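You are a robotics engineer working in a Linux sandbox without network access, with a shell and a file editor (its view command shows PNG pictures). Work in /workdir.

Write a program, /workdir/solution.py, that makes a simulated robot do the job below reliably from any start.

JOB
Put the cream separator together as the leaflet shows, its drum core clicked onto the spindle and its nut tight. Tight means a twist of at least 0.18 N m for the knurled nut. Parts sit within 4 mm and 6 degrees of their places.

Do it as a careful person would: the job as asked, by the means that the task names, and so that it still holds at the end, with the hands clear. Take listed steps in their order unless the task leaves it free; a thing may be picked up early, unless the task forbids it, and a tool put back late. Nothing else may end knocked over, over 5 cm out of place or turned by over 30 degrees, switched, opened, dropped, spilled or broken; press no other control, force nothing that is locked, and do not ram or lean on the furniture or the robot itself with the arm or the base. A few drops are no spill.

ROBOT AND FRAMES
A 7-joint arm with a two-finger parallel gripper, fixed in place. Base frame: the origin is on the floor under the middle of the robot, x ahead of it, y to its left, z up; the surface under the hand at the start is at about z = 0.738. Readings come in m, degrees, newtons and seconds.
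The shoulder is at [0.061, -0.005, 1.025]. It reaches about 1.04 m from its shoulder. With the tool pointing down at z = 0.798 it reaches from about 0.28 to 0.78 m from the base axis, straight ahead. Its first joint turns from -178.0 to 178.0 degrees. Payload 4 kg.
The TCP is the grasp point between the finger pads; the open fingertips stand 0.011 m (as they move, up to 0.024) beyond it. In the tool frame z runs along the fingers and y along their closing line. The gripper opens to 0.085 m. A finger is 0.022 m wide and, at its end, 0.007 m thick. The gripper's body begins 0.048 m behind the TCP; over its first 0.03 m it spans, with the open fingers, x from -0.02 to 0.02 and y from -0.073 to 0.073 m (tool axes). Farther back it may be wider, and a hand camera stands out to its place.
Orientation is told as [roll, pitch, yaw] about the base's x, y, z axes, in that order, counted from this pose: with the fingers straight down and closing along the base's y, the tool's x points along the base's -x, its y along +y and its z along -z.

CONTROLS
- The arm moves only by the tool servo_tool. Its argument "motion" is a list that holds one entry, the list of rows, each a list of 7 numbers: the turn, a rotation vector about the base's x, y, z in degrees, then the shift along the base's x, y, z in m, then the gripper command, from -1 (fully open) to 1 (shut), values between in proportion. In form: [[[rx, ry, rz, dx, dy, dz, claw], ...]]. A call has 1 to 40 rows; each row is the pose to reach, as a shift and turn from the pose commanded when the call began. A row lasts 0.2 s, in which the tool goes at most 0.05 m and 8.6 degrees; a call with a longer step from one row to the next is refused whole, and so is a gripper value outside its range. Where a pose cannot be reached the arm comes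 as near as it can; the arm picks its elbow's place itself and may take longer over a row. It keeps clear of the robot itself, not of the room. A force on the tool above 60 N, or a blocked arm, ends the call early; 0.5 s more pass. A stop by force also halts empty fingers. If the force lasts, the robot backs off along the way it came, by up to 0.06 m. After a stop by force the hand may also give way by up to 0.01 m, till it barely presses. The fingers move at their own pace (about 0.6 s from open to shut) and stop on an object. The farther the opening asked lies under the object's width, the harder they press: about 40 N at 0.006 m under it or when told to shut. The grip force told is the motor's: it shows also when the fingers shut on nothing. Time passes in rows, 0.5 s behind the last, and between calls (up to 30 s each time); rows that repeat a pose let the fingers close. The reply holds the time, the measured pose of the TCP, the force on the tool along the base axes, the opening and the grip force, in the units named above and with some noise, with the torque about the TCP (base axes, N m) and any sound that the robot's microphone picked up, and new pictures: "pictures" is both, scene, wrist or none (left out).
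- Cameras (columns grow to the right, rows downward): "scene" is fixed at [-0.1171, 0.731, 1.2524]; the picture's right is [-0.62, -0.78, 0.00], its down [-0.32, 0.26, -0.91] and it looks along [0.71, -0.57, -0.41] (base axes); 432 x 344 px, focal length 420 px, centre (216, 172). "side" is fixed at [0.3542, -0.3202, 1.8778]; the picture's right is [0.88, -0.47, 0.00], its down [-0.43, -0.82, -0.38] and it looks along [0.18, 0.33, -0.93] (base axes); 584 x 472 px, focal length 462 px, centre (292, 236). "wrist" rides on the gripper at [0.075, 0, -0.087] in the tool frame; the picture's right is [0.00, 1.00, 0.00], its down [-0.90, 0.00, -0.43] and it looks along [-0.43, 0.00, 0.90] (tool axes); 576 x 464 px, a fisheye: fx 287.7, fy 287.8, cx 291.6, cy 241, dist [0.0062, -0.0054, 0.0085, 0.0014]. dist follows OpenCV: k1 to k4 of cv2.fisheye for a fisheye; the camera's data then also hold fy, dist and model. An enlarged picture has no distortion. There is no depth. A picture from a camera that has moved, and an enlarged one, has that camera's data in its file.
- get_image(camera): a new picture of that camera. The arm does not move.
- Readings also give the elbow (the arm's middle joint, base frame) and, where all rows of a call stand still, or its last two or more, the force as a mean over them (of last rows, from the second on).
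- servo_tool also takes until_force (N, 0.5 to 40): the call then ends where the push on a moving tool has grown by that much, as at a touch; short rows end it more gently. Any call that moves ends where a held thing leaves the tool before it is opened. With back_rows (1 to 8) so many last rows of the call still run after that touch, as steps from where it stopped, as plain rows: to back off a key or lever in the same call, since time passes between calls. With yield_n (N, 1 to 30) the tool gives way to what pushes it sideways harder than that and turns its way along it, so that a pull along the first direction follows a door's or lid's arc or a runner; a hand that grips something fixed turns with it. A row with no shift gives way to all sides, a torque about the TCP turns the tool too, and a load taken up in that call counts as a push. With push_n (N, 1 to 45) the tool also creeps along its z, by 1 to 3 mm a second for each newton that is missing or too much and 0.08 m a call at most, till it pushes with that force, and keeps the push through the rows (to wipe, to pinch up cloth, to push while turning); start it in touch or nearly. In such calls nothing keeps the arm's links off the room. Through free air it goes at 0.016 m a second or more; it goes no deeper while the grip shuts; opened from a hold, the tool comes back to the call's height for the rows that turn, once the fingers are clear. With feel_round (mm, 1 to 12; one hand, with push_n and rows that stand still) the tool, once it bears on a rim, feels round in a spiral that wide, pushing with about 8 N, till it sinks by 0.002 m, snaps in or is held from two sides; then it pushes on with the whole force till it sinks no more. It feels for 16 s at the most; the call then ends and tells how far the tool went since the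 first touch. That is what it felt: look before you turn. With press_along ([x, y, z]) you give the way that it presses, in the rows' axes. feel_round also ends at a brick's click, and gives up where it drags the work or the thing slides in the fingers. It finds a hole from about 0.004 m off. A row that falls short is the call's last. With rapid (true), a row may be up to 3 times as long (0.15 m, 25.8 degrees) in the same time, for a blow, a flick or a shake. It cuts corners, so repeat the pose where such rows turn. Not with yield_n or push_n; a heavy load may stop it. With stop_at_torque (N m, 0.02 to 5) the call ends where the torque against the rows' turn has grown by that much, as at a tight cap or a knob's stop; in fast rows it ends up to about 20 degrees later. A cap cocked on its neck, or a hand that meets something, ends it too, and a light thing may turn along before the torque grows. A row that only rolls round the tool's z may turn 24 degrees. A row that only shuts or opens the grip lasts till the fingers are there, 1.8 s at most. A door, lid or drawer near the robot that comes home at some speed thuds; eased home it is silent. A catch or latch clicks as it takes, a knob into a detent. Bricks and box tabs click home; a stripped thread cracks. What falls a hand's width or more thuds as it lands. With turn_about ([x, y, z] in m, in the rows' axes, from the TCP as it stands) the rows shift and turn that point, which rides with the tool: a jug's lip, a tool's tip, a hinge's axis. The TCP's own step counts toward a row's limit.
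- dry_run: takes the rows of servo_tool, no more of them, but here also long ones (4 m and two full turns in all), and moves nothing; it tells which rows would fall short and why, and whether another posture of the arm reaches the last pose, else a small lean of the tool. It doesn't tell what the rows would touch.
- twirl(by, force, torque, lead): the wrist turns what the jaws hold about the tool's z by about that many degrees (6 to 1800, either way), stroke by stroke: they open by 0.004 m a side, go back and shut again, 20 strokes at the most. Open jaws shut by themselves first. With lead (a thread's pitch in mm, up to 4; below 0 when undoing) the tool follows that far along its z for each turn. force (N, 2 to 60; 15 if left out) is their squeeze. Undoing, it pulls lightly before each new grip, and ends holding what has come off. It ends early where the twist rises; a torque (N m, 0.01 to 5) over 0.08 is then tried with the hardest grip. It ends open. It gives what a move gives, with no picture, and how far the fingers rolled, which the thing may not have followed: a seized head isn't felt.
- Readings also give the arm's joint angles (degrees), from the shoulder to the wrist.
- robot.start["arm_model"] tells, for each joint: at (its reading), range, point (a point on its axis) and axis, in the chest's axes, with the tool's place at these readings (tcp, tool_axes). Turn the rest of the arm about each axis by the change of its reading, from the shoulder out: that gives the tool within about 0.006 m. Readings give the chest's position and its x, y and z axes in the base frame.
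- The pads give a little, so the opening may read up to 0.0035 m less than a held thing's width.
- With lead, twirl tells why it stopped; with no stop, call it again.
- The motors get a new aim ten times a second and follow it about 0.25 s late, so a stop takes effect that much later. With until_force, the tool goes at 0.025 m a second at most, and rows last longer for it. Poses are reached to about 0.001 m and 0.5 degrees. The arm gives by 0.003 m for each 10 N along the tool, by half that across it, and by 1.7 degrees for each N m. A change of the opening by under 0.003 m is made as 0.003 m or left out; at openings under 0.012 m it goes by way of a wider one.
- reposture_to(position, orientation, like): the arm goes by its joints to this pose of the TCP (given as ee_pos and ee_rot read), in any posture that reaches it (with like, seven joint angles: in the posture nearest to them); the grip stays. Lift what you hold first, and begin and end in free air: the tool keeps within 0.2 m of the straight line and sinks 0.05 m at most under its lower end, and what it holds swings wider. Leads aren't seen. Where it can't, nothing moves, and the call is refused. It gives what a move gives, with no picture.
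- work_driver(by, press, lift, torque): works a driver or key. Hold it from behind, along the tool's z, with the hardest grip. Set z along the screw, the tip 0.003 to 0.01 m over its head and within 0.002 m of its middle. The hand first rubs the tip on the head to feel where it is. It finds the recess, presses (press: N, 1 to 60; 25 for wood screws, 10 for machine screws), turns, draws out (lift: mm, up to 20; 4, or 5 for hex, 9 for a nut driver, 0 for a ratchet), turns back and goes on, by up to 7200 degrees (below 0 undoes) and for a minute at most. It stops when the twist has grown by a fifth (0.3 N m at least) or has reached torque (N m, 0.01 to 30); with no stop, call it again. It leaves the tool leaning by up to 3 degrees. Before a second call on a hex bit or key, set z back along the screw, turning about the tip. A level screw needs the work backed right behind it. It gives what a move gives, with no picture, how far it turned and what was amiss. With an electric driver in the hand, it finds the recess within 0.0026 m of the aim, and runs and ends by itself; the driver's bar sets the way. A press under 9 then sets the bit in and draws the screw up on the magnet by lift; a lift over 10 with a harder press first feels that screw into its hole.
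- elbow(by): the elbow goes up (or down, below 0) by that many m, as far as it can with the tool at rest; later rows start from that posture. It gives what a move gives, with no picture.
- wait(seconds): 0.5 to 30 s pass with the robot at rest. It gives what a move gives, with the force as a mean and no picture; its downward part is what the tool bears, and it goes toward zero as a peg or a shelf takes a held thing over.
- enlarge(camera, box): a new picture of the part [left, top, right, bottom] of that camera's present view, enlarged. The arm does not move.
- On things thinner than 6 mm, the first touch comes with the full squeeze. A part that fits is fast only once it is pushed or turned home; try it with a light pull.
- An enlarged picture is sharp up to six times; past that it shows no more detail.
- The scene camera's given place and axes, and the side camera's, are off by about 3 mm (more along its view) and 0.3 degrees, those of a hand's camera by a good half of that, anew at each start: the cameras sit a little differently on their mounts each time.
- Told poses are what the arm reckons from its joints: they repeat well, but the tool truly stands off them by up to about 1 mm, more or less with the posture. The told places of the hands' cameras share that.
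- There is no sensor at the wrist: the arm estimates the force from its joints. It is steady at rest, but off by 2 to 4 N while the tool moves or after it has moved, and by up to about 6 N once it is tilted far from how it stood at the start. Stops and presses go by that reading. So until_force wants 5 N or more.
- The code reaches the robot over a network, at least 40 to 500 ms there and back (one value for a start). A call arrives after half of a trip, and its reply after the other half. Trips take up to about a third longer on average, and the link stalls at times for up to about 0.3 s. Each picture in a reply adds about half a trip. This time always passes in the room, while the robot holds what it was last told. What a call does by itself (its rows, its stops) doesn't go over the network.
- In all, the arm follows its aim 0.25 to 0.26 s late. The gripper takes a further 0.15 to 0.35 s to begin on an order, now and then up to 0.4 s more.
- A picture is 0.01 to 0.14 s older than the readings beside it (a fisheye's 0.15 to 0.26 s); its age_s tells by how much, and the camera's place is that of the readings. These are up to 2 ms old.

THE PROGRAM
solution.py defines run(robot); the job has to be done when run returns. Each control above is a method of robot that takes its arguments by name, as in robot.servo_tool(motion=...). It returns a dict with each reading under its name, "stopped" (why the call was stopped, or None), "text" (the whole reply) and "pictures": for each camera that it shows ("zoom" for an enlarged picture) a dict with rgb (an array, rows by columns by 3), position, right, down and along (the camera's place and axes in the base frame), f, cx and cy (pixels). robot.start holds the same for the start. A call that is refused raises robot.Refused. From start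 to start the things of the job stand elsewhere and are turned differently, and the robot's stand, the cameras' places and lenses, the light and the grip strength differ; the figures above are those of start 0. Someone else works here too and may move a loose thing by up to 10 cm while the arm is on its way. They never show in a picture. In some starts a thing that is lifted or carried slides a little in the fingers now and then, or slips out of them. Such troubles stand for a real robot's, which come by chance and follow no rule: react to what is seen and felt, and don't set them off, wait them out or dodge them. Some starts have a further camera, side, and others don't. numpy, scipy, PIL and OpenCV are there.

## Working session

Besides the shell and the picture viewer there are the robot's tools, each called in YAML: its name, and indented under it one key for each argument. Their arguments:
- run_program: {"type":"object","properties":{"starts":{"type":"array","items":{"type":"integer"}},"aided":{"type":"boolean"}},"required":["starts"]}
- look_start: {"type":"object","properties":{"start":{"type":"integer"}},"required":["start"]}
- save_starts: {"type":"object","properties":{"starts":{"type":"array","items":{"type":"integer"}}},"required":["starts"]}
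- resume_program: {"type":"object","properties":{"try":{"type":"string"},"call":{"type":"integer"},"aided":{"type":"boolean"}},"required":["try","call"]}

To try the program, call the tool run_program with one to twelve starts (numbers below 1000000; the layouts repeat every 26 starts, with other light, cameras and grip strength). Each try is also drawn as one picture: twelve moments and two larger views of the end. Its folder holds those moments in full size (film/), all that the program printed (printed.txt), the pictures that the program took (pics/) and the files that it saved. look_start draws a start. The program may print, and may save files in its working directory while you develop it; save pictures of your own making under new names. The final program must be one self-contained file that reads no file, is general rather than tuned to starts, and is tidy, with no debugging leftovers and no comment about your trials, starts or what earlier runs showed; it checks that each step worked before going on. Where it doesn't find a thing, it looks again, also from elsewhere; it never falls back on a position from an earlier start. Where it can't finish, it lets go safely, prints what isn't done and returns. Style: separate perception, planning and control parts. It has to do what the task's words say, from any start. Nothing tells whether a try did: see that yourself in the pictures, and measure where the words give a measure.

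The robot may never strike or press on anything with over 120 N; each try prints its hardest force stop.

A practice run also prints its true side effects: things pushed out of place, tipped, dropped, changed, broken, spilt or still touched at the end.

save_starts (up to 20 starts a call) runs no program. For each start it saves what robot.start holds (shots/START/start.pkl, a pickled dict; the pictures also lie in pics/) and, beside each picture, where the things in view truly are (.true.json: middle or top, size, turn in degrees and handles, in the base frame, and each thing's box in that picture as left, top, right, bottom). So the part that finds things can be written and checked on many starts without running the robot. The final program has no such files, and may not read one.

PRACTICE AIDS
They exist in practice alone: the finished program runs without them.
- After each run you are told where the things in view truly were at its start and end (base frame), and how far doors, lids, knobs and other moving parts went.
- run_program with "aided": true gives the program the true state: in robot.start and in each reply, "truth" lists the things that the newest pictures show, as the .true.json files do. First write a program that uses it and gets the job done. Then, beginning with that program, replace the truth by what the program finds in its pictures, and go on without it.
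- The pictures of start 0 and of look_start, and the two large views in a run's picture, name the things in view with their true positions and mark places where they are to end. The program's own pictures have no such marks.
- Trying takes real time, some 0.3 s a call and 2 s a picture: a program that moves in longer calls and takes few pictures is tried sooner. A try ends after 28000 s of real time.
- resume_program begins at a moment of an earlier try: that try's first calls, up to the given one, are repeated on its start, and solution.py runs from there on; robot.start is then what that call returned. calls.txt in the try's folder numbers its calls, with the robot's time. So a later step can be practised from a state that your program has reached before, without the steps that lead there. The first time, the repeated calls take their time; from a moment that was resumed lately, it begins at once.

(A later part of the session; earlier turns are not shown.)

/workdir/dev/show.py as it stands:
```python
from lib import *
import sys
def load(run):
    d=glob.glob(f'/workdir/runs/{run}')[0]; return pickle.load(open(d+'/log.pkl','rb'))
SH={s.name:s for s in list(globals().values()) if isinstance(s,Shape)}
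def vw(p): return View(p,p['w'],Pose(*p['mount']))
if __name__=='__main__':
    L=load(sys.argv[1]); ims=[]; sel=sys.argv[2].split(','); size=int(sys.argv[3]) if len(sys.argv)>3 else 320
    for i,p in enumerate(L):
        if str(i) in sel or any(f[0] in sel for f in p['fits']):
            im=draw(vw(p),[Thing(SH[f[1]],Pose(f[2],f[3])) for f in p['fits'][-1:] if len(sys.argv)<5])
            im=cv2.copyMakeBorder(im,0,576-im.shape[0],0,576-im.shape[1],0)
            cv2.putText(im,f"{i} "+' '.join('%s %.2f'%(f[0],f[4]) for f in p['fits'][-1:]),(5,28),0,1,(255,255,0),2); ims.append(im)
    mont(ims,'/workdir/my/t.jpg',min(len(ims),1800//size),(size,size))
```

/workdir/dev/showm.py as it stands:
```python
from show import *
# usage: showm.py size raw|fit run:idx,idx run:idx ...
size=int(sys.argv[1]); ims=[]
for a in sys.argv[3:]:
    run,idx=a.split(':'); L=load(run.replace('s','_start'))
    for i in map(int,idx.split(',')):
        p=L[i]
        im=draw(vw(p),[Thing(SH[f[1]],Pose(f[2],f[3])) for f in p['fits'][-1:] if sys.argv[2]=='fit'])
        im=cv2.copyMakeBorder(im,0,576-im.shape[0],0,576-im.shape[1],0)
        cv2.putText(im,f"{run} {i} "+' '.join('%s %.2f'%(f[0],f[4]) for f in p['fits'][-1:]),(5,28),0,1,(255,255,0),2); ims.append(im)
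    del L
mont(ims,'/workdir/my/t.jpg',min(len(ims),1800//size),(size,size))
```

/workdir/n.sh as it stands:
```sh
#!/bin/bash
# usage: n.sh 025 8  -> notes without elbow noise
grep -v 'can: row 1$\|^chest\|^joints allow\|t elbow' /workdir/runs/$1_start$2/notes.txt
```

```bash
cd /workdir; grep -n 't elbow' runs/044_start38/notes.txt | tail -22 | head -14 | cut -c1-100; ./n.sh 044 38 | grep -B12 -A6 SHORT | cut -c1-125; echo; ./n.sh 044 39 | grep -B22 'peer 77' | cut -c1-125 | head -19;  ./n.sh 044 39 | grep 'peer\|insp orange'| cut -c1-80; cd dev; python3 showm.py 400 fit 044s40:56 044s39:72,77,119
```

```text
299:    t elbow 1.00 [16.1 81.8 -135.7] [16.1 81.9 -135.7] [0.0 0.0 0.0] None
301:    t elbow 2.70 [50.1 42.8 -71.5] [71.2 28.8 -17.6] [0.0 0.0 0.0] None
305:    t elbow 1.40 [21.9 73.8 -142.8] [20.7 72.8 -140.2] [0.0 0.0 0.0] None
316:    t elbow 10.00 [21.8 50.7 -128.3] [-2.3 30.4 -120.1] [0.0 0.0 0.0] None
320:    t elbow 2.90 [-10.8 31.6 -93.3] [1.4 8.9 -60.0] [0.0 0.0 0.0] None
322:    t elbow 1.30 [55.5 35.8 -33.9] [59.3 34.3 -25.5] [0.0 0.0 0.0] None
326:    t elbow 1.10 [25.1 74.6 -131.7] [24.3 73.6 -129.4] [0.0 0.0 0.0] None
328:    t elbow 3.00 [47.7 46.7 -73.4] [75.5 29.0 -10.2] [0.0 0.0 0.0] None
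346:    t elbow 3.00 [27.1 63.7 -98.9] [31.5 51.2 -38.0] [0.0 0.0 0.0] None
348:    t elbow 1.40 [64.5 30.4 -30.3] [70.6 28.7 -18.3] [0.0 0.0 0.0] None
352:    t elbow 1.00 [21.9 73.9 -142.7] [20.8 73.0 -140.5] [0.0 0.0 0.0] None
356:    t elbow 2.20 [2.3 62.8 -116.1] [-6.5 45.4 -103.3] [0.0 0.0 0.0] None
359:    t elbow 2.50 [18.2 51.1 -89.1] [30.0 30.3 -44.0] [0.0 0.0 0.0] None
361:    t elbow 1.40 [63.8 31.0 -32.3] [69.4 29.2 -21.0] [0.0 0.0 0.0] None
    t 713.60 n 5  p [303.7 496.5 810.8] err [0.0 0.3 0.4] F [-1.8 0.0 0.2] w 24.6  
    t 716.60 n 12 feel p [303.3 496.2 776.4] err [-0.4 0.0 -0.5] F [-1.3 -0.4 0.8] w 24.6  
    t 717.80 n 1  p [303.3 496.3 776.7] err [-0.4 0.1 -0.2] F [-1.2 -0.3 1.1] w 14.0  
    t 720.20 n 9  p [284.2 490.5 798.1] err [-0.2 -0.3 -0.8] F [-2.0 -1.3 0.3] w 14.0  
    t 728.60 n 18  p [411.0 525.1 1017.2] err [0.3 0.1 -0.5] F [-0.9 0.6 -0.6] w 14.0  
  held 82 [0.3 -0.4 0.1] [-0.0 0.1 -0.0] m 1.00
    t 730.60 n 6  p [411.1 525.2 1000.5] err [0.3 0.6 -0.1] F [-0.5 -1.1 1.0] w 14.0  
    t 734.40 n 16 feel p [410.0 524.9 954.8] err [-0.8 0.3 2.0] F [0.2 1.0 3.8] w 14.0  
    t 735.20 n 1  p [409.9 524.9 954.8] err [-0.9 0.3 0.0] F [-0.2 0.4 1.2] w 14.0  
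    t 736.40 n 1  p [409.9 524.9 954.7] err [-0.9 0.3 -0.1] F [-0.3 0.2 0.5] w 24.6  
    t 738.60 n 8  p [410.8 524.7 1004.5] err [0.0 0.1 -0.3] F [-2.2 -0.3 0.1] w 24.6  
    t 742.20 n 10  p [329.1 520.7 1018.7] err [-0.0 -0.8 0.3] F [-0.1 0.1 0.0] w 85.0  
  SHORT [14.4 84.5 -133.0 79.9 -89.3 -104.7 175.3]  row 16 (row 16: joint 7 at its end (1 is at the shoulder); short by 0.011
    t 747.80 n 19  p [425.8 458.7 1018.2] err [-15.1 12.3 -0.2] F [-1.1 -0.5 0.2] w 85.0  
  insp orange float 83 [-0.9 0.1 0.9] tilt 0.35 yaw 0.00 m 0.98 cpu 0.11
plan milk hopper n 11 r0.69 tw-38 lean14 -> r0.63 tw-4 lean14 aside [0.0 0.0 0.0] cost 0.57 cpu 0.21
  SHORT [17.7 85.5 -139.2 78.5 -85.0 -110.5 175.2]  row 2 (row 2: joint 7 at its end (1 is at the shoulder); short by 0.019 m
    t 749.80 n 19  p [425.6 458.8 1031.0] err [271.1 -211.3 166.2] F [-0.3 -0.3 0.3] w 16.4  
!! Setback: the arm fell short.
  SHORT [16.1 81.8 -135.7 76.4 -89.3 -107.8 175.6]  row 5 (row 5: joint 7 at its end (1 is at the shoulder); short by 0.007 m
    t 751.40 n 7  p [425.6 457.9 1048.6] err [-1.7 -1.0 -12.4] F [-0.8 0.3 -1.2] w 16.4  
    t 756.50 n 17  p [317.1 520.3 1128.9] err [-0.4 0.0 0.2] F [-0.6 -0.7 -0.5] w 85.0  
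  SHORT [21.9 73.8 -142.8 64.5 -85.6 -117.5 175.1]  row 15 (row 15: joint 6, 7 at its end (1 is at the shoulder); short by 0.
    t 763.70 n 19  p [423.0 452.2 1127.9] err [-21.2 17.0 -0.8] F [0.4 -0.2 1.0] w 85.0  
  insp milk hopper 85 [-1.5 -0.2 -5.1] tilt 6.45 yaw 0.36 m 0.18 cpu 0.41
    t 768.20 n 12  p [239.1 312.1 1071.8] err [-0.3 -0.0 -0.3] F [-1.3 -0.8 0.5] w 85.0  
    t 769.20 n 2  p [239.4 312.2 1072.1] err [0.0 0.1 0.0] F [-1.3 -0.8 0.8] w 85.0  
    t 771.50 n 8  p [343.9 221.6 1072.2] err [0.7 -0.6 0.1] F [-0.4 -0.2 0.6] w 85.0  
    t 774.10 n 9  p [409.2 87.6 1072.6] err [0.1 -0.2 0.5] F [-1.1 0.3 0.0] w 85.0  
    t 777.20 n 12  p [662.0 151.6 1072.2] err [0.7 0.4 0.1] F [-1.6 -0.6 -0.6] w 85.0  
    t 780.20 n 11  p [560.1 366.0 1072.2] err [-0.8 0.6 0.1] F [-0.3 -0.4 0.0] w 85.0  
    t 783.10 n 11  p [387.1 526.7 1072.9] err [-0.4 0.3 0.8] F [-0.3 -0.8 -0.4] w 85.0  
    t 786.00 n 11  p [187.7 606.6 1072.4] err [0.0 -0.1 0.3] F [-0.2 -0.2 0.2] w 85.0  
    t 789.10 n 12  p [97.4 358.4 1072.4] err [0.5 0.3 0.3] F [0.1 -0.2 0.7] w 85.0  
stock 86 hopper 87,738 0.56 stand 580,344 0.70 stopper 551,275 0.47 cpu 7.68
    t 802.00 n 11  p [279.4 326.6 966.3] err [0.1 0.1 -0.0] F [-0.6 -0.2 0.9] w 85.0  
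  tube 94 -0.12 m 0.48
  tube 95 0.69 m 0.45
    t 808.20 n 13  p [342.7 523.1 1064.9] err [-0.4 0.1 0.5] F [-0.3 0.0 0.2] w 85.0  
  SHORT [25.1 74.6 -131.7 62.5 -86.2 -116.1 175.4]  row 14 (row 14: joint 6, 7 at its end (1 is at the shoulder); short by 0.
    t 813.70 n 18  p [420.5 472.8 1068.2] err [-16.5 12.8 3.8] F [-0.1 0.3 0.6] w 85.0  
  insp float chamber 96 [-0.0 -0.0 -0.1] tilt 0.08 yaw 0.00 m 0.87 cpu 0.08
    t 818.70 n 16  p [310.9 519.8 1065.1] err [0.4 0.3 0.3] F [-1.1 -0.7 0.4] w 85.0  
  SHORT [16.6 80.2 -138.6 74.4 -89.1 -111.7 175.2]  row 15 (row 15: joint 7 at its end (1 is at the shoulder); short by 0.005
    t 826.30 n 19  p [427.4 444.3 1068.5] err [-18.7 15.9 3.7] F [-0.3 -1.6 -0.5] w 85.0  
  insp orange float 97 [-0.7 0.1 0.0] tilt 0.20 yaw 0.00 m 0.96 cpu 0.05
plan milk hopper n 11 r0.68 tw-38 lean14 -> r0.63 tw-4 lean14 aside [0.0 0.0 0.0] cost 0.57 cpu 0.20
    t 830.80 n 18  p [154.7 669.8 864.9] err [0.1 -0.0 0.1] F [0.5 0.0 -0.1] w 16.8  
  seen 98 [0.2 0.0 -0.0] 0.00 m 0.87
    t 831.80 n 1  p [154.7 669.7 865.0] err [-0.2 -0.2 0.3] F [0.5 0.0 0.0] w 16.8  
    t 837.20 n 20 feel p [144.7 680.4 808.8] err [-0.3 0.7 -0.1] F [0.2 0.7 -1.3] w 16.8  
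    t 839.30 n 1  p [144.7 680.2 808.8] err [-0.3 0.5 -0.1] F [0.0 0.5 -1.7] w 3.1  
    t 841.10 n 6  p [144.7 679.9 831.2] err [-0.3 0.2 0.3] F [0.4 0.2 -2.5] w 3.1  
    t 847.40 n 27  p [474.2 473.1 1061.0] err [-0.1 0.1 0.1] F [0.2 -0.5 -1.9] w 3.1  
  held 99 [4.3 0.3 -1.8] [-0.4 -0.8 -0.0] m 0.82
    t 849.50 n 6  p [471.2 470.8 1042.6] err [0.5 0.5 0.4] F [0.0 0.2 -1.0] w 3.1  
    t 852.30 n 11 feel p [471.2 470.6 1014.4] err [0.5 0.3 2.2] F [0.1 -0.7 2.3] w 3.1  
    t 853.10 n 1  p [471.2 470.6 1014.6] err [0.5 0.3 0.2] F [-0.4 -0.4 -1.4] w 3.1  
    t 854.30 n 1  p [471.1 470.7 1014.7] err [0.4 0.4 0.3] F [-0.5 -0.5 -0.5] w 16.8  
    t 856.60 n 8  p [479.6 461.2 1065.0] err [-0.2 -0.0 0.6] F [0.8 -0.4 -0.8] w 16.8  
    t 862.90 n 13  p [317.4 520.8 1128.5] err [-0.1 0.5 -0.2] F [-1.2 0.1 0.2] w 85.0  
  SHORT [21.9 73.9 -142.7 64.8 -85.4 -117.5 175.3]  row 15 (row 15: joint 6, 7 at its end (1 is at the shoulder); short by 0.
    t 868.90 n 19  p [423.3 452.2 1127.4] err [-20.9 17.0 -1.3] F [-0.3 -0.1 0.6] w 85.0  
  insp milk hopper 100 [-0.2 0.8 -0.3] tilt 0.14 yaw -0.00 m 0.97 cpu 0.08
    t 873.00 n 12  p [279.6 326.0 965.7] err [0.3 -0.5 -0.6] F [-0.6 0.6 0.1] w 85.0  
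  tube 101 -0.14 m 0.42
  tube 102 0.57 m 0.41
    t 878.70 n 14  p [399.2 505.5 1059.4] err [-0.2 0.1 -0.1] F [-0.6 -0.8 1.1] w 85.0  
  peer 103 [-1.0 0.5 0.0]
    t 884.50 n 13  p [317.2 520.4 1128.5] err [-0.3 0.1 -0.2] F [-1.0 -0.9 0.0] w 85.0  
  SHORT [21.8 73.9 -142.8 64.7 -85.4 -117.4 175.4]  row 15 (row 15: joint 6, 7 at its end (1 is at the shoulder); short by 0.
    t 890.40 n 19  p [423.6 452.2 1128.0] err [-20.6 17.0 -0.7] F [-0.8 -0.7 0.0] w 85.0  
  insp milk hopper 104 [0.0 0.6 0.2] tilt 0.12 yaw -0.00 m 0.98 cpu 0.08
plan red stopper n 12 r0.56 tw-47 lean20 -> r0.63 tw4 lean20 aside [0.0 0.0 0.0] cost 1.82 cpu 0.16
    t 895.10 n 19  p [545.5 276.4 881.3] err [-0.8 -0.3 0.2] F [-0.4 0.1 -0.2] w 46.4  
  seen 105 [0.1 -0.2 0.0] 4.55 m 0.97
    t 896.90 n 4  p [546.1 276.3 881.4] err [-0.2 0.2 0.3] F [0.2 -0.7 0.1] w 46.4  
    t 900.30 n 14 feel p [546.5 276.7 840.3] err [0.2 0.6 -0.5] F [0.4 0.2 0.4] w 46.4  
    t 902.00 n 1  p [546.4 276.7 840.3] err [0.1 0.6 -0.5] F [0.5 0.2 0.5] w 32.0  
    t 903.80 n 6  p [545.9 275.9 862.4] err [-0.4 -0.2 -0.4] F [-0.9 -0.1 -1.0] w 32.0  
    t 909.40 n 24  p [414.2 527.5 1150.2] err [-0.0 0.6 -0.3] F [0.1 -0.7 -0.5] w 32.0  
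  held 106 [0.2 0.0 -0.4] [-0.4 -0.0 -0.1] m 0.99
    t 911.50 n 6  p [415.0 526.8 1132.8] err [0.7 0.0 -0.2] F [-0.9 -0.8 -0.4] w 32.0  
    t 916.90 n 24 feel p [414.3 526.5 1065.7] err [0.0 -0.3 1.9] F [0.2 -1.2 3.0] w 32.0  
    t 917.70 n 1  p [414.4 526.5 1065.7] err [0.1 -0.3 0.0] F [0.1 -1.1 0.4] w 32.0  
    t 918.90 n 1  p [414.3 526.6 1065.7] err [0.0 -0.2 0.0] F [0.2 -1.3 -0.3] w 45.6  
    t 921.30 n 8  p [414.3 526.4 1115.6] err [-0.3 -0.2 -0.1] F [0.0 -0.8 0.7] w 45.6  
    t 926.80 n 12  p [325.4 520.9 1140.3] err [0.2 -0.2 -0.2] F [-0.6 -0.9 -0.8] w 85.0  
  SHORT [22.9 72.1 -142.2 62.2 -85.2 -117.3 175.3]  row 15 (row 15: joint 6, 7 at its end (1 is at the shoulder); short by 0.
    t 932.90 n 19  p [421.3 458.2 1139.3] err [-20.7 15.5 -1.2] F [-0.7 0.2 -0.2] w 85.0  
  insp red stopper 107 [0.3 0.2 6.3] tilt 0.26 yaw -0.11 m 0.96 cpu 0.33
    t 935.90 n 9  p [417.5 532.9 1107.6] err [-0.8 0.4 0.7] F [-0.8 -0.1 0.4] w 0.0  
    t 937.50 n 5  p [419.3 532.5 1088.5] err [1.0 0.0 -0.4] F [0.0 -0.1 0.5] w 0.0  
    t 938.40 n 2  p [417.9 532.6 1086.1] err [-0.4 0.1 5.2] F [-0.4 0.1 8.2] w 0.0  
    t 939.40 n 2  p [416.6 532.4 1085.6] err [-1.7 -0.1 8.7] F [0.0 0.6 12.9] w 0.0  
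    t 940.40 n 2  p [417.7 532.0 1081.8] err [-0.6 -0.5 8.9] F [-0.6 -0.1 12.3] w 0.0  
    t 941.40 n 2  p [417.5 532.2 1079.0] err [-0.8 -0.3 10.1] F [-0.8 -1.6 14.2] w 0.0  
    t 942.40 n 2  p [416.7 532.2 1075.3] err [-1.6 -0.3 10.4] F [-1.0 0.0 14.8] w 0.0  
    t 943.40 n 2  p [416.6 532.7 1071.8] err [-1.7 0.2 10.9] F [-0.7 -0.3 15.2] w 0.0  
    t 944.40 n 2  p [416.6 532.7 1071.7] err [-1.7 0.2 14.8] F [1.0 1.6 21.6] w 0.0  
    t 946.60 n 8  p [418.6 533.0 1106.8] err [0.3 0.5 -0.1] F [0.9 0.1 -0.2] w 0.0  
    t 952.60 n 12  p [325.2 520.9 1140.3] err [-0.0 -0.2 -0.2] F [-1.5 -0.8 0.5] w 84.6  
  SHORT [23.1 72.1 -142.5 62.0 -85.0 -117.4 175.4]  row 15 (row 15: joint 6, 7 at its end (1 is at the shoulder); short by 0.
    t 959.00 n 19  p [421.0 459.3 1140.0] err [-21.0 16.6 -0.5] F [-0.4 0.4 1.0] w 84.6  
  insp red stopper 108 [0.9 0.7 -7.8] tilt 0.65 yaw -0.11 m 0.93 cpu 0.35
    t 963.70 n 13  p [279.7 326.1 965.8] err [0.4 -0.4 -0.5] F [-0.4 0.8 0.1] w 84.6  
  tube 109 -0.10 m 0.44
  tube 110 0.60 m 0.44
    t 969.10 n 13  p [316.8 520.1 1128.7] err [-0.7 -0.2 -0.0] F [-1.0 -0.4 -0.2] w 84.6  
  SHORT [21.9 73.7 -142.7 64.7 -85.4 -117.4 175.5]  row 15 (row 15: joint 6, 7 at its end (1 is at the shoulder); short by 0.
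    t 976.30 n 19  p [423.1 452.8 1128.5] err [-21.1 17.6 -0.2] F [0.0 0.8 -0.3] w 84.6  
  insp milk hopper 111 [0.3 0.5 0.0] tilt 0.14 yaw -0.00 m 0.86 cpu 0.07
  SHORT [22.1 72.2 -142.5 63.3 -85.8 -117.5 175.3]  row 4 (row 4: joint 6, 7 at its end (1 is at the shoulder); short by 0.00
    t 977.70 n 7  p [421.2 452.1 1139.6] err [-3.8 -0.7 -18.9] F [-0.5 1.4 -1.1] w 84.6  
    t 982.00 n 13  p [244.1 273.8 1066.5] err [0.1 -0.2 -0.4] F [-0.4 1.8 0.2] w 84.6  
!! The cream separator is put together.
end cpu 69.51 pictures 112

  insp orange float 69 [0.2 0.1 -0.5] tilt 0.17 yaw 0.00 m 0.95 cpu 0.10
plan milk hopper n 11 r0.67 tw-43 lean14 -> r0.62 tw-15 lean14 aside [0.0 0.0 0.0] cost 0.61 cpu 0.27
    t 675.40 n 21  p [415.5 556.3 862.6] err [-0.1 0.3 -0.5] F [-1.3 1.2 -0.1] w 16.8  
  seen 71 [-0.4 -0.2 0.0] 0.00 m 0.85
    t 676.50 n 1  p [415.5 556.2 862.5] err [0.2 0.5 -0.7] F [-1.3 1.2 -0.1] w 16.8  
    t 681.20 n 20 feel p [411.6 568.7 807.7] err [-0.1 -0.5 0.3] F [-0.8 0.8 0.2] w 16.8  
    t 682.70 n 1  p [411.2 569.0 807.6] err [-0.5 -0.2 0.2] F [-0.3 0.1 -0.7] w 5.2  
    t 684.60 n 6  p [411.0 569.2 829.9] err [-0.7 0.0 0.5] F [-0.8 -0.4 -3.8] w 5.2  
    t 691.20 n 29  p [648.4 180.9 1059.6] err [-0.2 -0.3 0.3] F [-0.9 0.0 -2.6] w 4.8  
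  held 72 [1.8 -0.3 0.7] [-0.5 -0.9 0.0] m 0.86
    t 693.50 n 6  p [646.6 180.4 1042.9] err [0.1 -0.1 0.1] F [-0.7 0.4 -1.8] w 4.8  
    t 696.20 n 10 feel p [647.0 180.8 1015.3] err [0.5 0.3 2.4] F [-1.4 0.5 2.8] w 4.8  
    t 697.80 n 1  p [646.8 180.8 1016.7] err [0.3 0.3 1.4] F [-0.3 -0.3 -0.9] w 4.8  
    t 699.90 n 1  p [646.8 180.7 1015.9] err [0.3 0.2 0.6] F [-0.3 -0.8 0.0] w 16.8  
    t 702.10 n 8  p [646.8 167.4 1065.3] err [-0.2 -0.2 -0.0] F [-1.2 0.1 -1.1] w 16.8  
    t 706.30 n 12  p [556.6 306.1 1128.0] err [0.5 -0.2 0.9] F [0.9 0.3 1.6] w 85.2  
    t 712.20 n 19  p [619.0 167.6 1126.9] err [0.4 0.5 -0.2] F [-1.5 -2.5 -0.5] w 85.2  
  insp milk hopper 73 [0.4 -0.2 -0.2] tilt 0.07 yaw 0.00 m 0.96 cpu 0.14
    t 717.60 n 13  p [421.3 162.6 965.1] err [0.2 0.5 0.4] F [-0.7 -0.5 0.7] w 85.2  
  insp orange float 69 [0.2 0.1 -0.5] tilt 0.17 yaw 0.00 m 0.95 cpu 0.10
  peer 77 [-2.8 2.3 0.0]
  insp orange float 82 [-2.2 2.0 -0.2] tilt 0.31 yaw -0.00 m 0.93 cpu 0.11
  insp orange float 90 [1.4 -0.3 -0.2] tilt 0.29 yaw 0.00 m 0.91 cpu 0.11
  peer 98 [1.0 -1.0 0.0]
  peer 116 [1.0 -1.2 0.0]
  peer 134 [1.2 -1.0 0.0]
```

View /workdir/my/t.jpg

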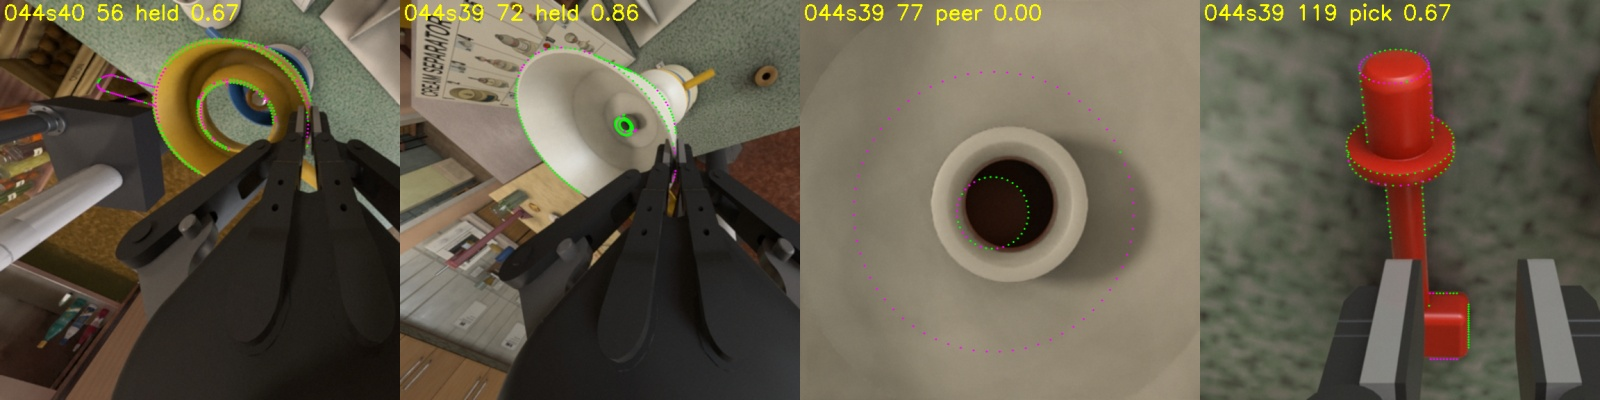

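```bash
cd /workdir && wc -l src/*.py && cat src/a_geometry.py src/b_shapes.py
```

```text
   325 src/a_geometry.py
    84 src/b_shapes.py
   221 src/c_perception.py
   429 src/d_search.py
   522 src/e_planning.py
   150 src/g_control.py
   299 src/h_handling.py
   129 src/j_job.py
    56 src/z_debug.py
  2215 total
"""Puts the cream separator together as its leaflet shows.

The file has five parts:
  models      poses, and the shapes of the parts and of the hand
  perception  finds those shapes in the pictures of the hand camera
  planning    chooses grasps and viewpoints that are in reach and touch nothing else
  control     moves the arm and the fingers
  job         the leaflet's steps, each checked before the next begins
Lengths are in metres and angles in degrees, but for the shape tables, which are in mm.
"""
import contextlib
import copy
import functools
import itertools
from collections import Counter
from dataclasses import dataclass, replace

import cv2
import numpy as np
from scipy.spatial.transform import Rotation

# ----------------------------------------------------------------------------------------------
# Models
# ----------------------------------------------------------------------------------------------

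MM = 0.001
X, Y, Z = np.eye(3)
SHOULDER = np.array([0.06, 0.0, 1.025])
TOLD_TABLE = 0.738


def turn(axis, degrees):
    return Rotation.from_rotvec(np.radians(degrees) * np.asarray(axis, float)).as_matrix()


def unit(vectors):
    return vectors / (np.linalg.norm(vectors, axis=-1, keepdims=True) + 1e-12)


def wrap(degrees, period=360.0):
    return (degrees + period / 2) % period - period / 2


def heading_of(vector):
    return float(np.degrees(np.arctan2(vector[1], vector[0])))


def angle_between(a, b):
    return float(np.degrees(np.arctan2(np.linalg.norm(np.cross(a, b)), np.dot(a, b))))


def swing(a, b):
    """The shortest rotation that takes direction a to direction b."""
    return turn(unit(np.cross(a, b)), angle_between(a, b))


def bearing(point):
    """The direction in which a point lies, seen from the shoulder."""
    return heading_of(point - SHOULDER)


def polar(radius, degrees, height):
    return np.append(SHOULDER[:2] + radius * turn(Z, degrees)[:2, 0], height)


def level_distance(a, b):
    return float(np.hypot(a[0] - b[0], a[1] - b[1]))


class Pose:
    """A place p and axes R."""

    def __init__(self, p=(0, 0, 0), R=None):
        self.p = np.array(p, float)
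        self.R = np.eye(3) if R is None else R

    def __call__(self, points):
        return np.asarray(points) @ self.R.T + self.p

    def __mul__(self, other):
        return Pose(self(other.p), self.R @ other.R)

    def local(self, points):
        return (np.asarray(points) - self.p) @ self.R

    def inverse(self):
        return Pose(-self.p @ self.R, self.R.T)

    def shifted(self, shift):
        return Pose(self.p + shift, self.R)

    def turned(self, rotation, about):
        return Pose(about + rotation @ (self.p - about), rotation @ self.R)

    def nudged(self, step, about):
        """Turned by the rotation vector step[3:] (radians) and shifted by step[:3]."""
        return self.turned(Rotation.from_rotvec(step[3:]).as_matrix(), about).shifted(step[:3])

    def step_to(self, other):
        return np.r_[other.p - self.p, Rotation.from_matrix(other.R @ self.R.T).as_rotvec()]

    @property
    def yaw(self):
        return heading_of(self.R[:, 0])

    @property
    def tilt(self):
        return angle_between(self.R[:, 2], Z)


def line_points(a, b, spacing=2 * MM):
    """Points along a straight edge, and the edge's direction at each."""
    count = max(2, int(np.linalg.norm(b - a) / spacing))
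    share = (np.arange(count)[:, None] + 0.5) / count
    return a + share * (b - a), np.tile(unit(b - a), (count, 1))


def spokes(count):
    """Level unit vectors, evenly spread."""
    angles = np.linspace(0, 2 * np.pi, int(count), endpoint=False)
    return np.column_stack([np.cos(angles), np.sin(angles), 0 * angles])


def signed_distance(mask):
    """Each cell's distance from the mask, in cells: below zero inside."""
    return (cv2.distanceTransform(1 - mask, cv2.DIST_L2, 5)
            - cv2.distanceTransform(mask, cv2.DIST_L2, 5) + mask)


class Lathe:
    """A solid of revolution. Its section is (radius, height) in mm, listed anticlockwise.

    Its sharp corners show as rims, but for the dull ones; marks are rims that are painted on.
    """

    CELL = 0.25 * MM
    MARGIN = 20 * MM

    def __init__(self, section, marks=(), dull=(), pose=None):
        self.section = np.array(section, float) * MM
        self.pose = pose or Pose()
        before = self.section - np.roll(self.section, 1, 0)
        after = np.roll(self.section, -1, 0) - self.section
        bend = unit(before)[:, 0] * unit(after)[:, 1] - unit(before)[:, 1] * unit(after)[:, 0]
        sharp = [corner for corner, sine in zip(section, bend)
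                 if sine > 0.5 and corner[0] > 0 and corner not in dull]
        self.rims = np.array([*sharp, *marks]) * MM
        self.corner = self.section.max(0) + self.MARGIN
        cells = np.rint((self.section + [0, self.MARGIN]) / self.CELL).astype(np.int32)
        columns, rows = cells.max(0) + round(self.MARGIN / self.CELL) + 2
        filled = cv2.fillPoly(np.zeros((rows, columns), np.uint8), [cells], 1)
        self.distances = signed_distance(filled) * self.CELL

    def distance(self, points):
        """Distance from the surface, below zero inside."""
        local = self.pose.local(points)
        radius, height = np.hypot(local[..., 0], local[..., 1]), local[..., 2]
        r, h = np.minimum(radius, self.corner[0]), np.clip(height, -self.MARGIN, self.corner[1])
        rows, columns = np.rint((h + self.MARGIN) / self.CELL), np.rint(r / self.CELL)
        near = self.distances[rows.astype(int), columns.astype(int)]
        return near + np.hypot(radius - r, height - h)

    def edges(self, eye):
        """Points and directions of the rims, and of the flanks as seen from the eye."""
        eye = self.pose.local(eye)
        pieces = []
        for radius, height in self.rims:
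            out = spokes(30 + 1.3 * radius / MM)
            pieces.append((radius * out + height * Z, np.cross(Z, out)))
        for (r0, z0), (r1, z1) in zip(self.section, self.section[1:]):
            if z1 - z0 < 6 * MM:
                continue
            cosine = (r0 + (r1 - r0) * (eye[2] - z0) / (z1 - z0)) / (np.hypot(*eye[:2]) + 1e-9)
            for side in (-1, 1) if abs(cosine) < 0.9 else ():
                out = turn(Z, heading_of(eye) + side * np.degrees(np.arccos(cosine)))[:, 0]
                pieces.append(line_points(r0 * out + z0 * Z, r1 * out + z1 * Z))
        points, directions = (np.vstack(column) for column in zip(*pieces))
        return self.pose(points), directions @ self.pose.R.T

    def skin(self, spacing):
        rings = [ring for a, b in zip(self.section, np.roll(self.section, -1, 0))
                 for ring in np.linspace(a, b, int(np.linalg.norm(b - a) / spacing) + 2)[1:]]
        return self.pose(np.vstack([radius * spokes(6 + 6 * radius / spacing) + height * Z
                                    for radius, height in rings]))


class Block:
    """A box between two corners, padded all round so that its edges are rounded; in mm."""

    def __init__(self, low, high, padding=0.0):
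        self.low, self.high = np.minimum(low, high) * MM, np.maximum(low, high) * MM
        self.corners = np.array(list(itertools.product(*zip(self.low, self.high))))
        self.padding = padding * MM

    def distance(self, points):
        beyond = np.maximum(self.low - points, points - self.high)
        return (np.linalg.norm(np.maximum(beyond, 0), axis=-1) + np.minimum(beyond.max(-1), 0)
                - self.padding)

    def edges(self, eye):
        """The edges of the outline: those between a face that the eye sees and one it doesn't."""
        pieces = []
        for a, b in itertools.combinations(self.corners, 2):
            seen = np.where(a == self.low, eye < self.low, eye > self.high)
            if np.sum(a != b) == 1 and np.sum(seen[a == b]) == 1:
                out = unit(np.cross(b - a, eye - a))
                out *= self.padding * np.sign(out @ (2 * a - self.low - self.high))
                pieces.append(line_points(a + out, b + out, MM))
        return tuple(np.vstack(column) for column in zip(*pieces))

    def skin(self, spacing):
        axes = [np.linspace(a, b, int((b - a) / spacing) + 2)
                for a, b in zip(self.low - self.padding, self.high + self.padding)]
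        points = np.array(list(itertools.product(*axes)))
        return points[self.distance(points) > -1e-6]


class Wire:
    """Straight edges, each from one point to another in mm, with no body."""

    def __init__(self, lines):
        pieces = [line_points(np.array(a) * MM, np.array(b) * MM, MM) for a, b in lines]
        self.points, self.directions = (np.vstack(column) for column in zip(*pieces))

    def distance(self, points):
        return np.ones(points.shape[:-1])

    def edges(self, eye):
        return self.points, self.directions

    def skin(self, spacing):
        return self.points


@dataclass(eq=False)
class Shape:
    """A kind of part, with its origin in the middle of its foot."""

    name: str
    solids: list
    signature: tuple = None  # height and radii, in mm, of the rims by which it is spotted
    colour: str = None
    period: float = None     # the turn after which it looks the same; None for a round part

    def __post_init__(self):
        self.points = np.vstack([solid.skin(10 * MM) for solid in self.solids])
        self.height = self.points[:, 2].max()
        self.size = np.linalg.norm(self.points - self.height / 2 * Z, axis=1).max()

    def fine_points(self):
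        return np.vstack([solid.skin(2.5 * MM) for solid in self.solids])

    @property
    def radius(self):
        return self.solids[0].section[:, 0].max()

    def distance(self, points):
        return np.min([solid.distance(points) for solid in self.solids], axis=0)


@dataclass(eq=False)
class Thing:
    """A part at a pose, and how well the pictures bear that out (0 to 1)."""

    shape: Shape
    pose: Pose
    match: float = 0.0

    @property
    def middle(self):
        return self.pose(self.shape.height / 2 * Z)

    @property
    def crown(self):
        return self.pose(self.shape.height * Z)

    @property
    def points(self):
        return self.pose(self.shape.points)

    @property
    def top(self):
        return self.points[:, 2].max()

    @property
    def upright(self):
        return self.pose.tilt < 15

    def shifted(self, shift):
        return Thing(self.shape, self.pose.shifted(shift))

    def turned(self, rotation):
        return Thing(self.shape, self.pose.turned(rotation, self.middle))

    def spun(self, degrees):
        return Thing(self.shape, self.pose * Pose(R=turn(Z, degrees)))

    def distance(self, points):
        return self.shape.distance(self.pose.local(points))

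    def hides(self, points, eye):
        """For each point, whether this thing stands between it and the eye."""
        size = self.shape.size
        ways = unit(eye - points)
        nearest = np.sum((self.middle - points) * ways, axis=1)
        close = np.linalg.norm(points + nearest[:, None] * ways - self.middle, axis=1) < size
        close &= nearest > -size
        steps = np.maximum(nearest[close, None] - size, MM) + np.arange(0, 2 * size, 1.5 * MM)
        hidden = np.zeros(len(points), bool)
        samples = points[close, None] + steps[..., None] * ways[close, None]
        hidden[close] = self.distance(samples).min(1) < -0.3 * MM
        return hidden

    def outline(self, eye, others=()):
        """The edge points that show from the eye, with their directions."""
        pieces = [solid.edges(self.pose.local(eye)) for solid in self.shape.solids]
        points, directions = (np.vstack(column) for column in zip(*pieces))
        points, directions = self.pose(points), directions @ self.pose.R.T
        for thing in (self, *others):
            shown = ~thing.hides(points, eye)
            points, directions = points[shown], directions[shown]
        return points, directions


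SPOUT_WALL = [(61.6, 6), (61.6, 0), (62, 0), (62, 6), (65.9, 6), (65.8, 32.2), (63.4, 32.2),
              (63.4, 8)]
SPOUT_TUBE = Lathe([(0, -1), (7.8, 0), (7.8, 64.4), (0, 64.4)], dull=[(7.8, 0)],
                   pose=Pose([65 * MM, 0, 18.4 * MM], turn(Y, 95.6)))

HOUSING = Shape("motor housing", [Lathe(
    [(0, 0), (71, 0), (74.7, 9.5), (71.7, 56.5), (66, 65.5), (65.9, 95), (63, 94.7), (63, 65.5),
     (11.6, 65.5), (11.6, 77), (4.5, 77), (4.5, 91.5), (2, 96.5), (0, 96.5)],
    dull=[(71, 0), (2, 96.5)])], (95, [62.5, 66]))
CORE = Shape("drum core", [Lathe(
    [(0, 0), (41, 0), (41, 7.7), (15, 7.7), (15, 26.7), (9.6, 26.7), (9.5, 90.6), (7.5, 93),
     (0, 93)], marks=[(34.5, 8), (36.4, 8), (15.1, 7.8)])], (8, [35.5]))
DISC = Shape("cone disc", [Lathe(
    [(26, 0), (33.6, 0), (17.8, 19.8), (14.9, 19.8), (14.9, 29.7), (10.6, 29.7), (10.6, 18.8)],
    marks=[(15, 19.9)], dull=[(26, 0)])], (30, [10.5, 15]))
HOOD = Shape("drum hood", [Lathe(
    [(37, 0), (40, 0), (40, 29.9), (18.9, 58.9), (16, 58.9), (16, 68.9), (10.6, 68.9), (10.6, 57),
     (37, 28)], dull=[(37, 0)])], (69, [10.5, 16]))
NUT = Shape("knurled nut", [Lathe([(10.2, 0), (17, 0), (17, 11.7), (10.2, 11.7)])],
            (12, [10, 17]), "brass")
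MILK_SPOUT = Shape("milk spout", [Lathe(
    SPOUT_WALL + [(46.4, 8), (46.4, 20.2), (44, 20.2), (44, 6)], dull=[(61.6, 0), (44, 6)]),
    SPOUT_TUBE], (32, [63, 66]), "blue", 360)
CREAM_SPOUT = Shape("cream spout", [Lathe(
    SPOUT_WALL + [(47, 8), (35, 24.2), (32.3, 24.2), (44, 6)], dull=[(61.6, 0), (44, 6)]),
    SPOUT_TUBE], (32, [63, 66]), "yellow", 360)
SPOUTS = (MILK_SPOUT, CREAM_SPOUT)
CHAMBER = Shape("float chamber", [Lathe(
    [(0, 0), (62.4, 0), (62.4, 6), (65.4, 6.6), (37.9, 38.6), (37.8, 72), (35.2, 72), (35.2, 37),
     (0, 37)], marks=[(38, 38.7)], dull=[(62.4, 0)])], (72, [35, 38]))
FLOAT = Shape("orange float", [Lathe(
    [(0, 0), (27.5, 0), (29, 1.7), (29, 11.8), (7, 11.8), (7, 25.8), (0, 25.8)], dull=[(27.5, 0)])],
    (12, [29]), "red")
HOPPER = Shape("milk hopper", [Lathe(
    [(8.4, 0), (34, 0), (34, 6), (42, 6), (73.3, 30.5), (84.8, 78.2), (82.3, 78.2), (71, 31.8),
     (41.4, 9.3), (13.4, 9.3), (13.4, 24.2), (10, 24.2), (8.3, 21.6)],
    dull=[(82.3, 78.2), (10, 24.2)])], (78, [85]))
STOPPER = Shape("red stopper", [Lathe(
    [(0, 0), (7.4, 0), (7.6, 20), (12.5, 20), (12.5, 23), (4.5, 23), (4.5, 80), (0, 80)],
    dull=[(4.5, 80)]), Block((-13, -3, 81), (13, 3, 95), 3)], None, "red", 180)
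STAND = Shape("wooden stand", [Lathe(
    [(0, 0), (24, 0), (24, 20), (9.5, 20), (9.5, 4), (0, 4)])], (20, [9.5, 24]))

# The leaflet: each part, its foot's height in mm over the housing's, its turn from the label.
LEAFLET = [(CORE, 78, 0), (DISC, 87.3, 0), (DISC, 99.3, 0), (DISC, 111.3, 0), (HOOD, 86, 0),
           (NUT, 155, 0), (MILK_SPOUT, 89, -90), (CREAM_SPOUT, 115, 90), (CHAMBER, 141, 0),
           (FLOAT, 178, 0), (HOPPER, 207, 0), (STOPPER, 211, 90)]
# How far over its seat a part rests until it is pressed or screwed home.
UNFASTENED = {CORE: 2 * MM, NUT: 5 * MM, STOPPER: 14.5 * MM}
# The parts that only rest on their seats, and the part that covers each.
COVERS = {MILK_SPOUT: CREAM_SPOUT, CREAM_SPOUT: CHAMBER, CHAMBER: HOPPER, FLOAT: HOPPER,
          HOPPER: None}

FULL_OPENING = 0.085
CAMERA = Pose([0.0748, 0, -0.0878], turn(Y, -25.5) @ turn(Z, 90))


def fingertip(opening):
    """How far the fingertips stand beyond the TCP: the fingers swing forward as they shut."""
    return float(np.sqrt(0.0575 ** 2 - (opening / 2 - 0.0055) ** 2) - 0.033)


def finger_blocks(opening):
    """Pads, knuckles and links of both fingers, in the tool frame."""
    pad, tip, share = opening / 2 / MM, fingertip(opening) / MM, opening / FULL_OPENING
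    crank = (62.3 - 7 * (1 - share) ** 2, -63.6 - 23.7 * share)
    spans = [(11, pad, pad + 8, tip - 38, tip), (14, pad + 1, pad + 20, tip - 50, tip - 35),
             (14, 30, crank[0], -94, crank[1])]
    for half, start, end in ((14, (pad + 25.7, tip - 51), crank),
                             (20, (pad + 7.7, tip - 46), (13.2, -77.5))):
        spans += [(half, y - 6, y + 6, z - 6, z + 6) for y, z in np.linspace(start, end, 5)]
    return [Block((-half, side * inner, back), (half, side * outer, front))
            for half, inner, outer, back, front in spans for side in (-1, 1)]


PALM = Block((-38, -43, -140), (38, 43, -64))
WRIST_BLOCKS = [Block((38, -26, -125), (100, 26, -75)), Block((-46, -46, -310), (46, 46, -140)),
                Block((46, -48, -185), (85, 48, -140)), Block((-58, -22, -126), (-38, 22, -82))]
PAD_EDGES = [((11, 49.2, -24), (11, 49.2, 5)), ((-11.1, 42.7, -20), (-11.1, 42.7, 5)),
             ((9.2, 43.5, 10), (9.2, 48.5, 10)), ((11, 43.5, -26.7), (11, 48.5, -26.7)),
             ((-6, 42.7, 11), (6, 42.7, 11))]
OPEN_PADS = Shape("open pads", [Wire(np.array(PAD_EDGES) * [1, side, 1]) for side in (-1, 1)])
```

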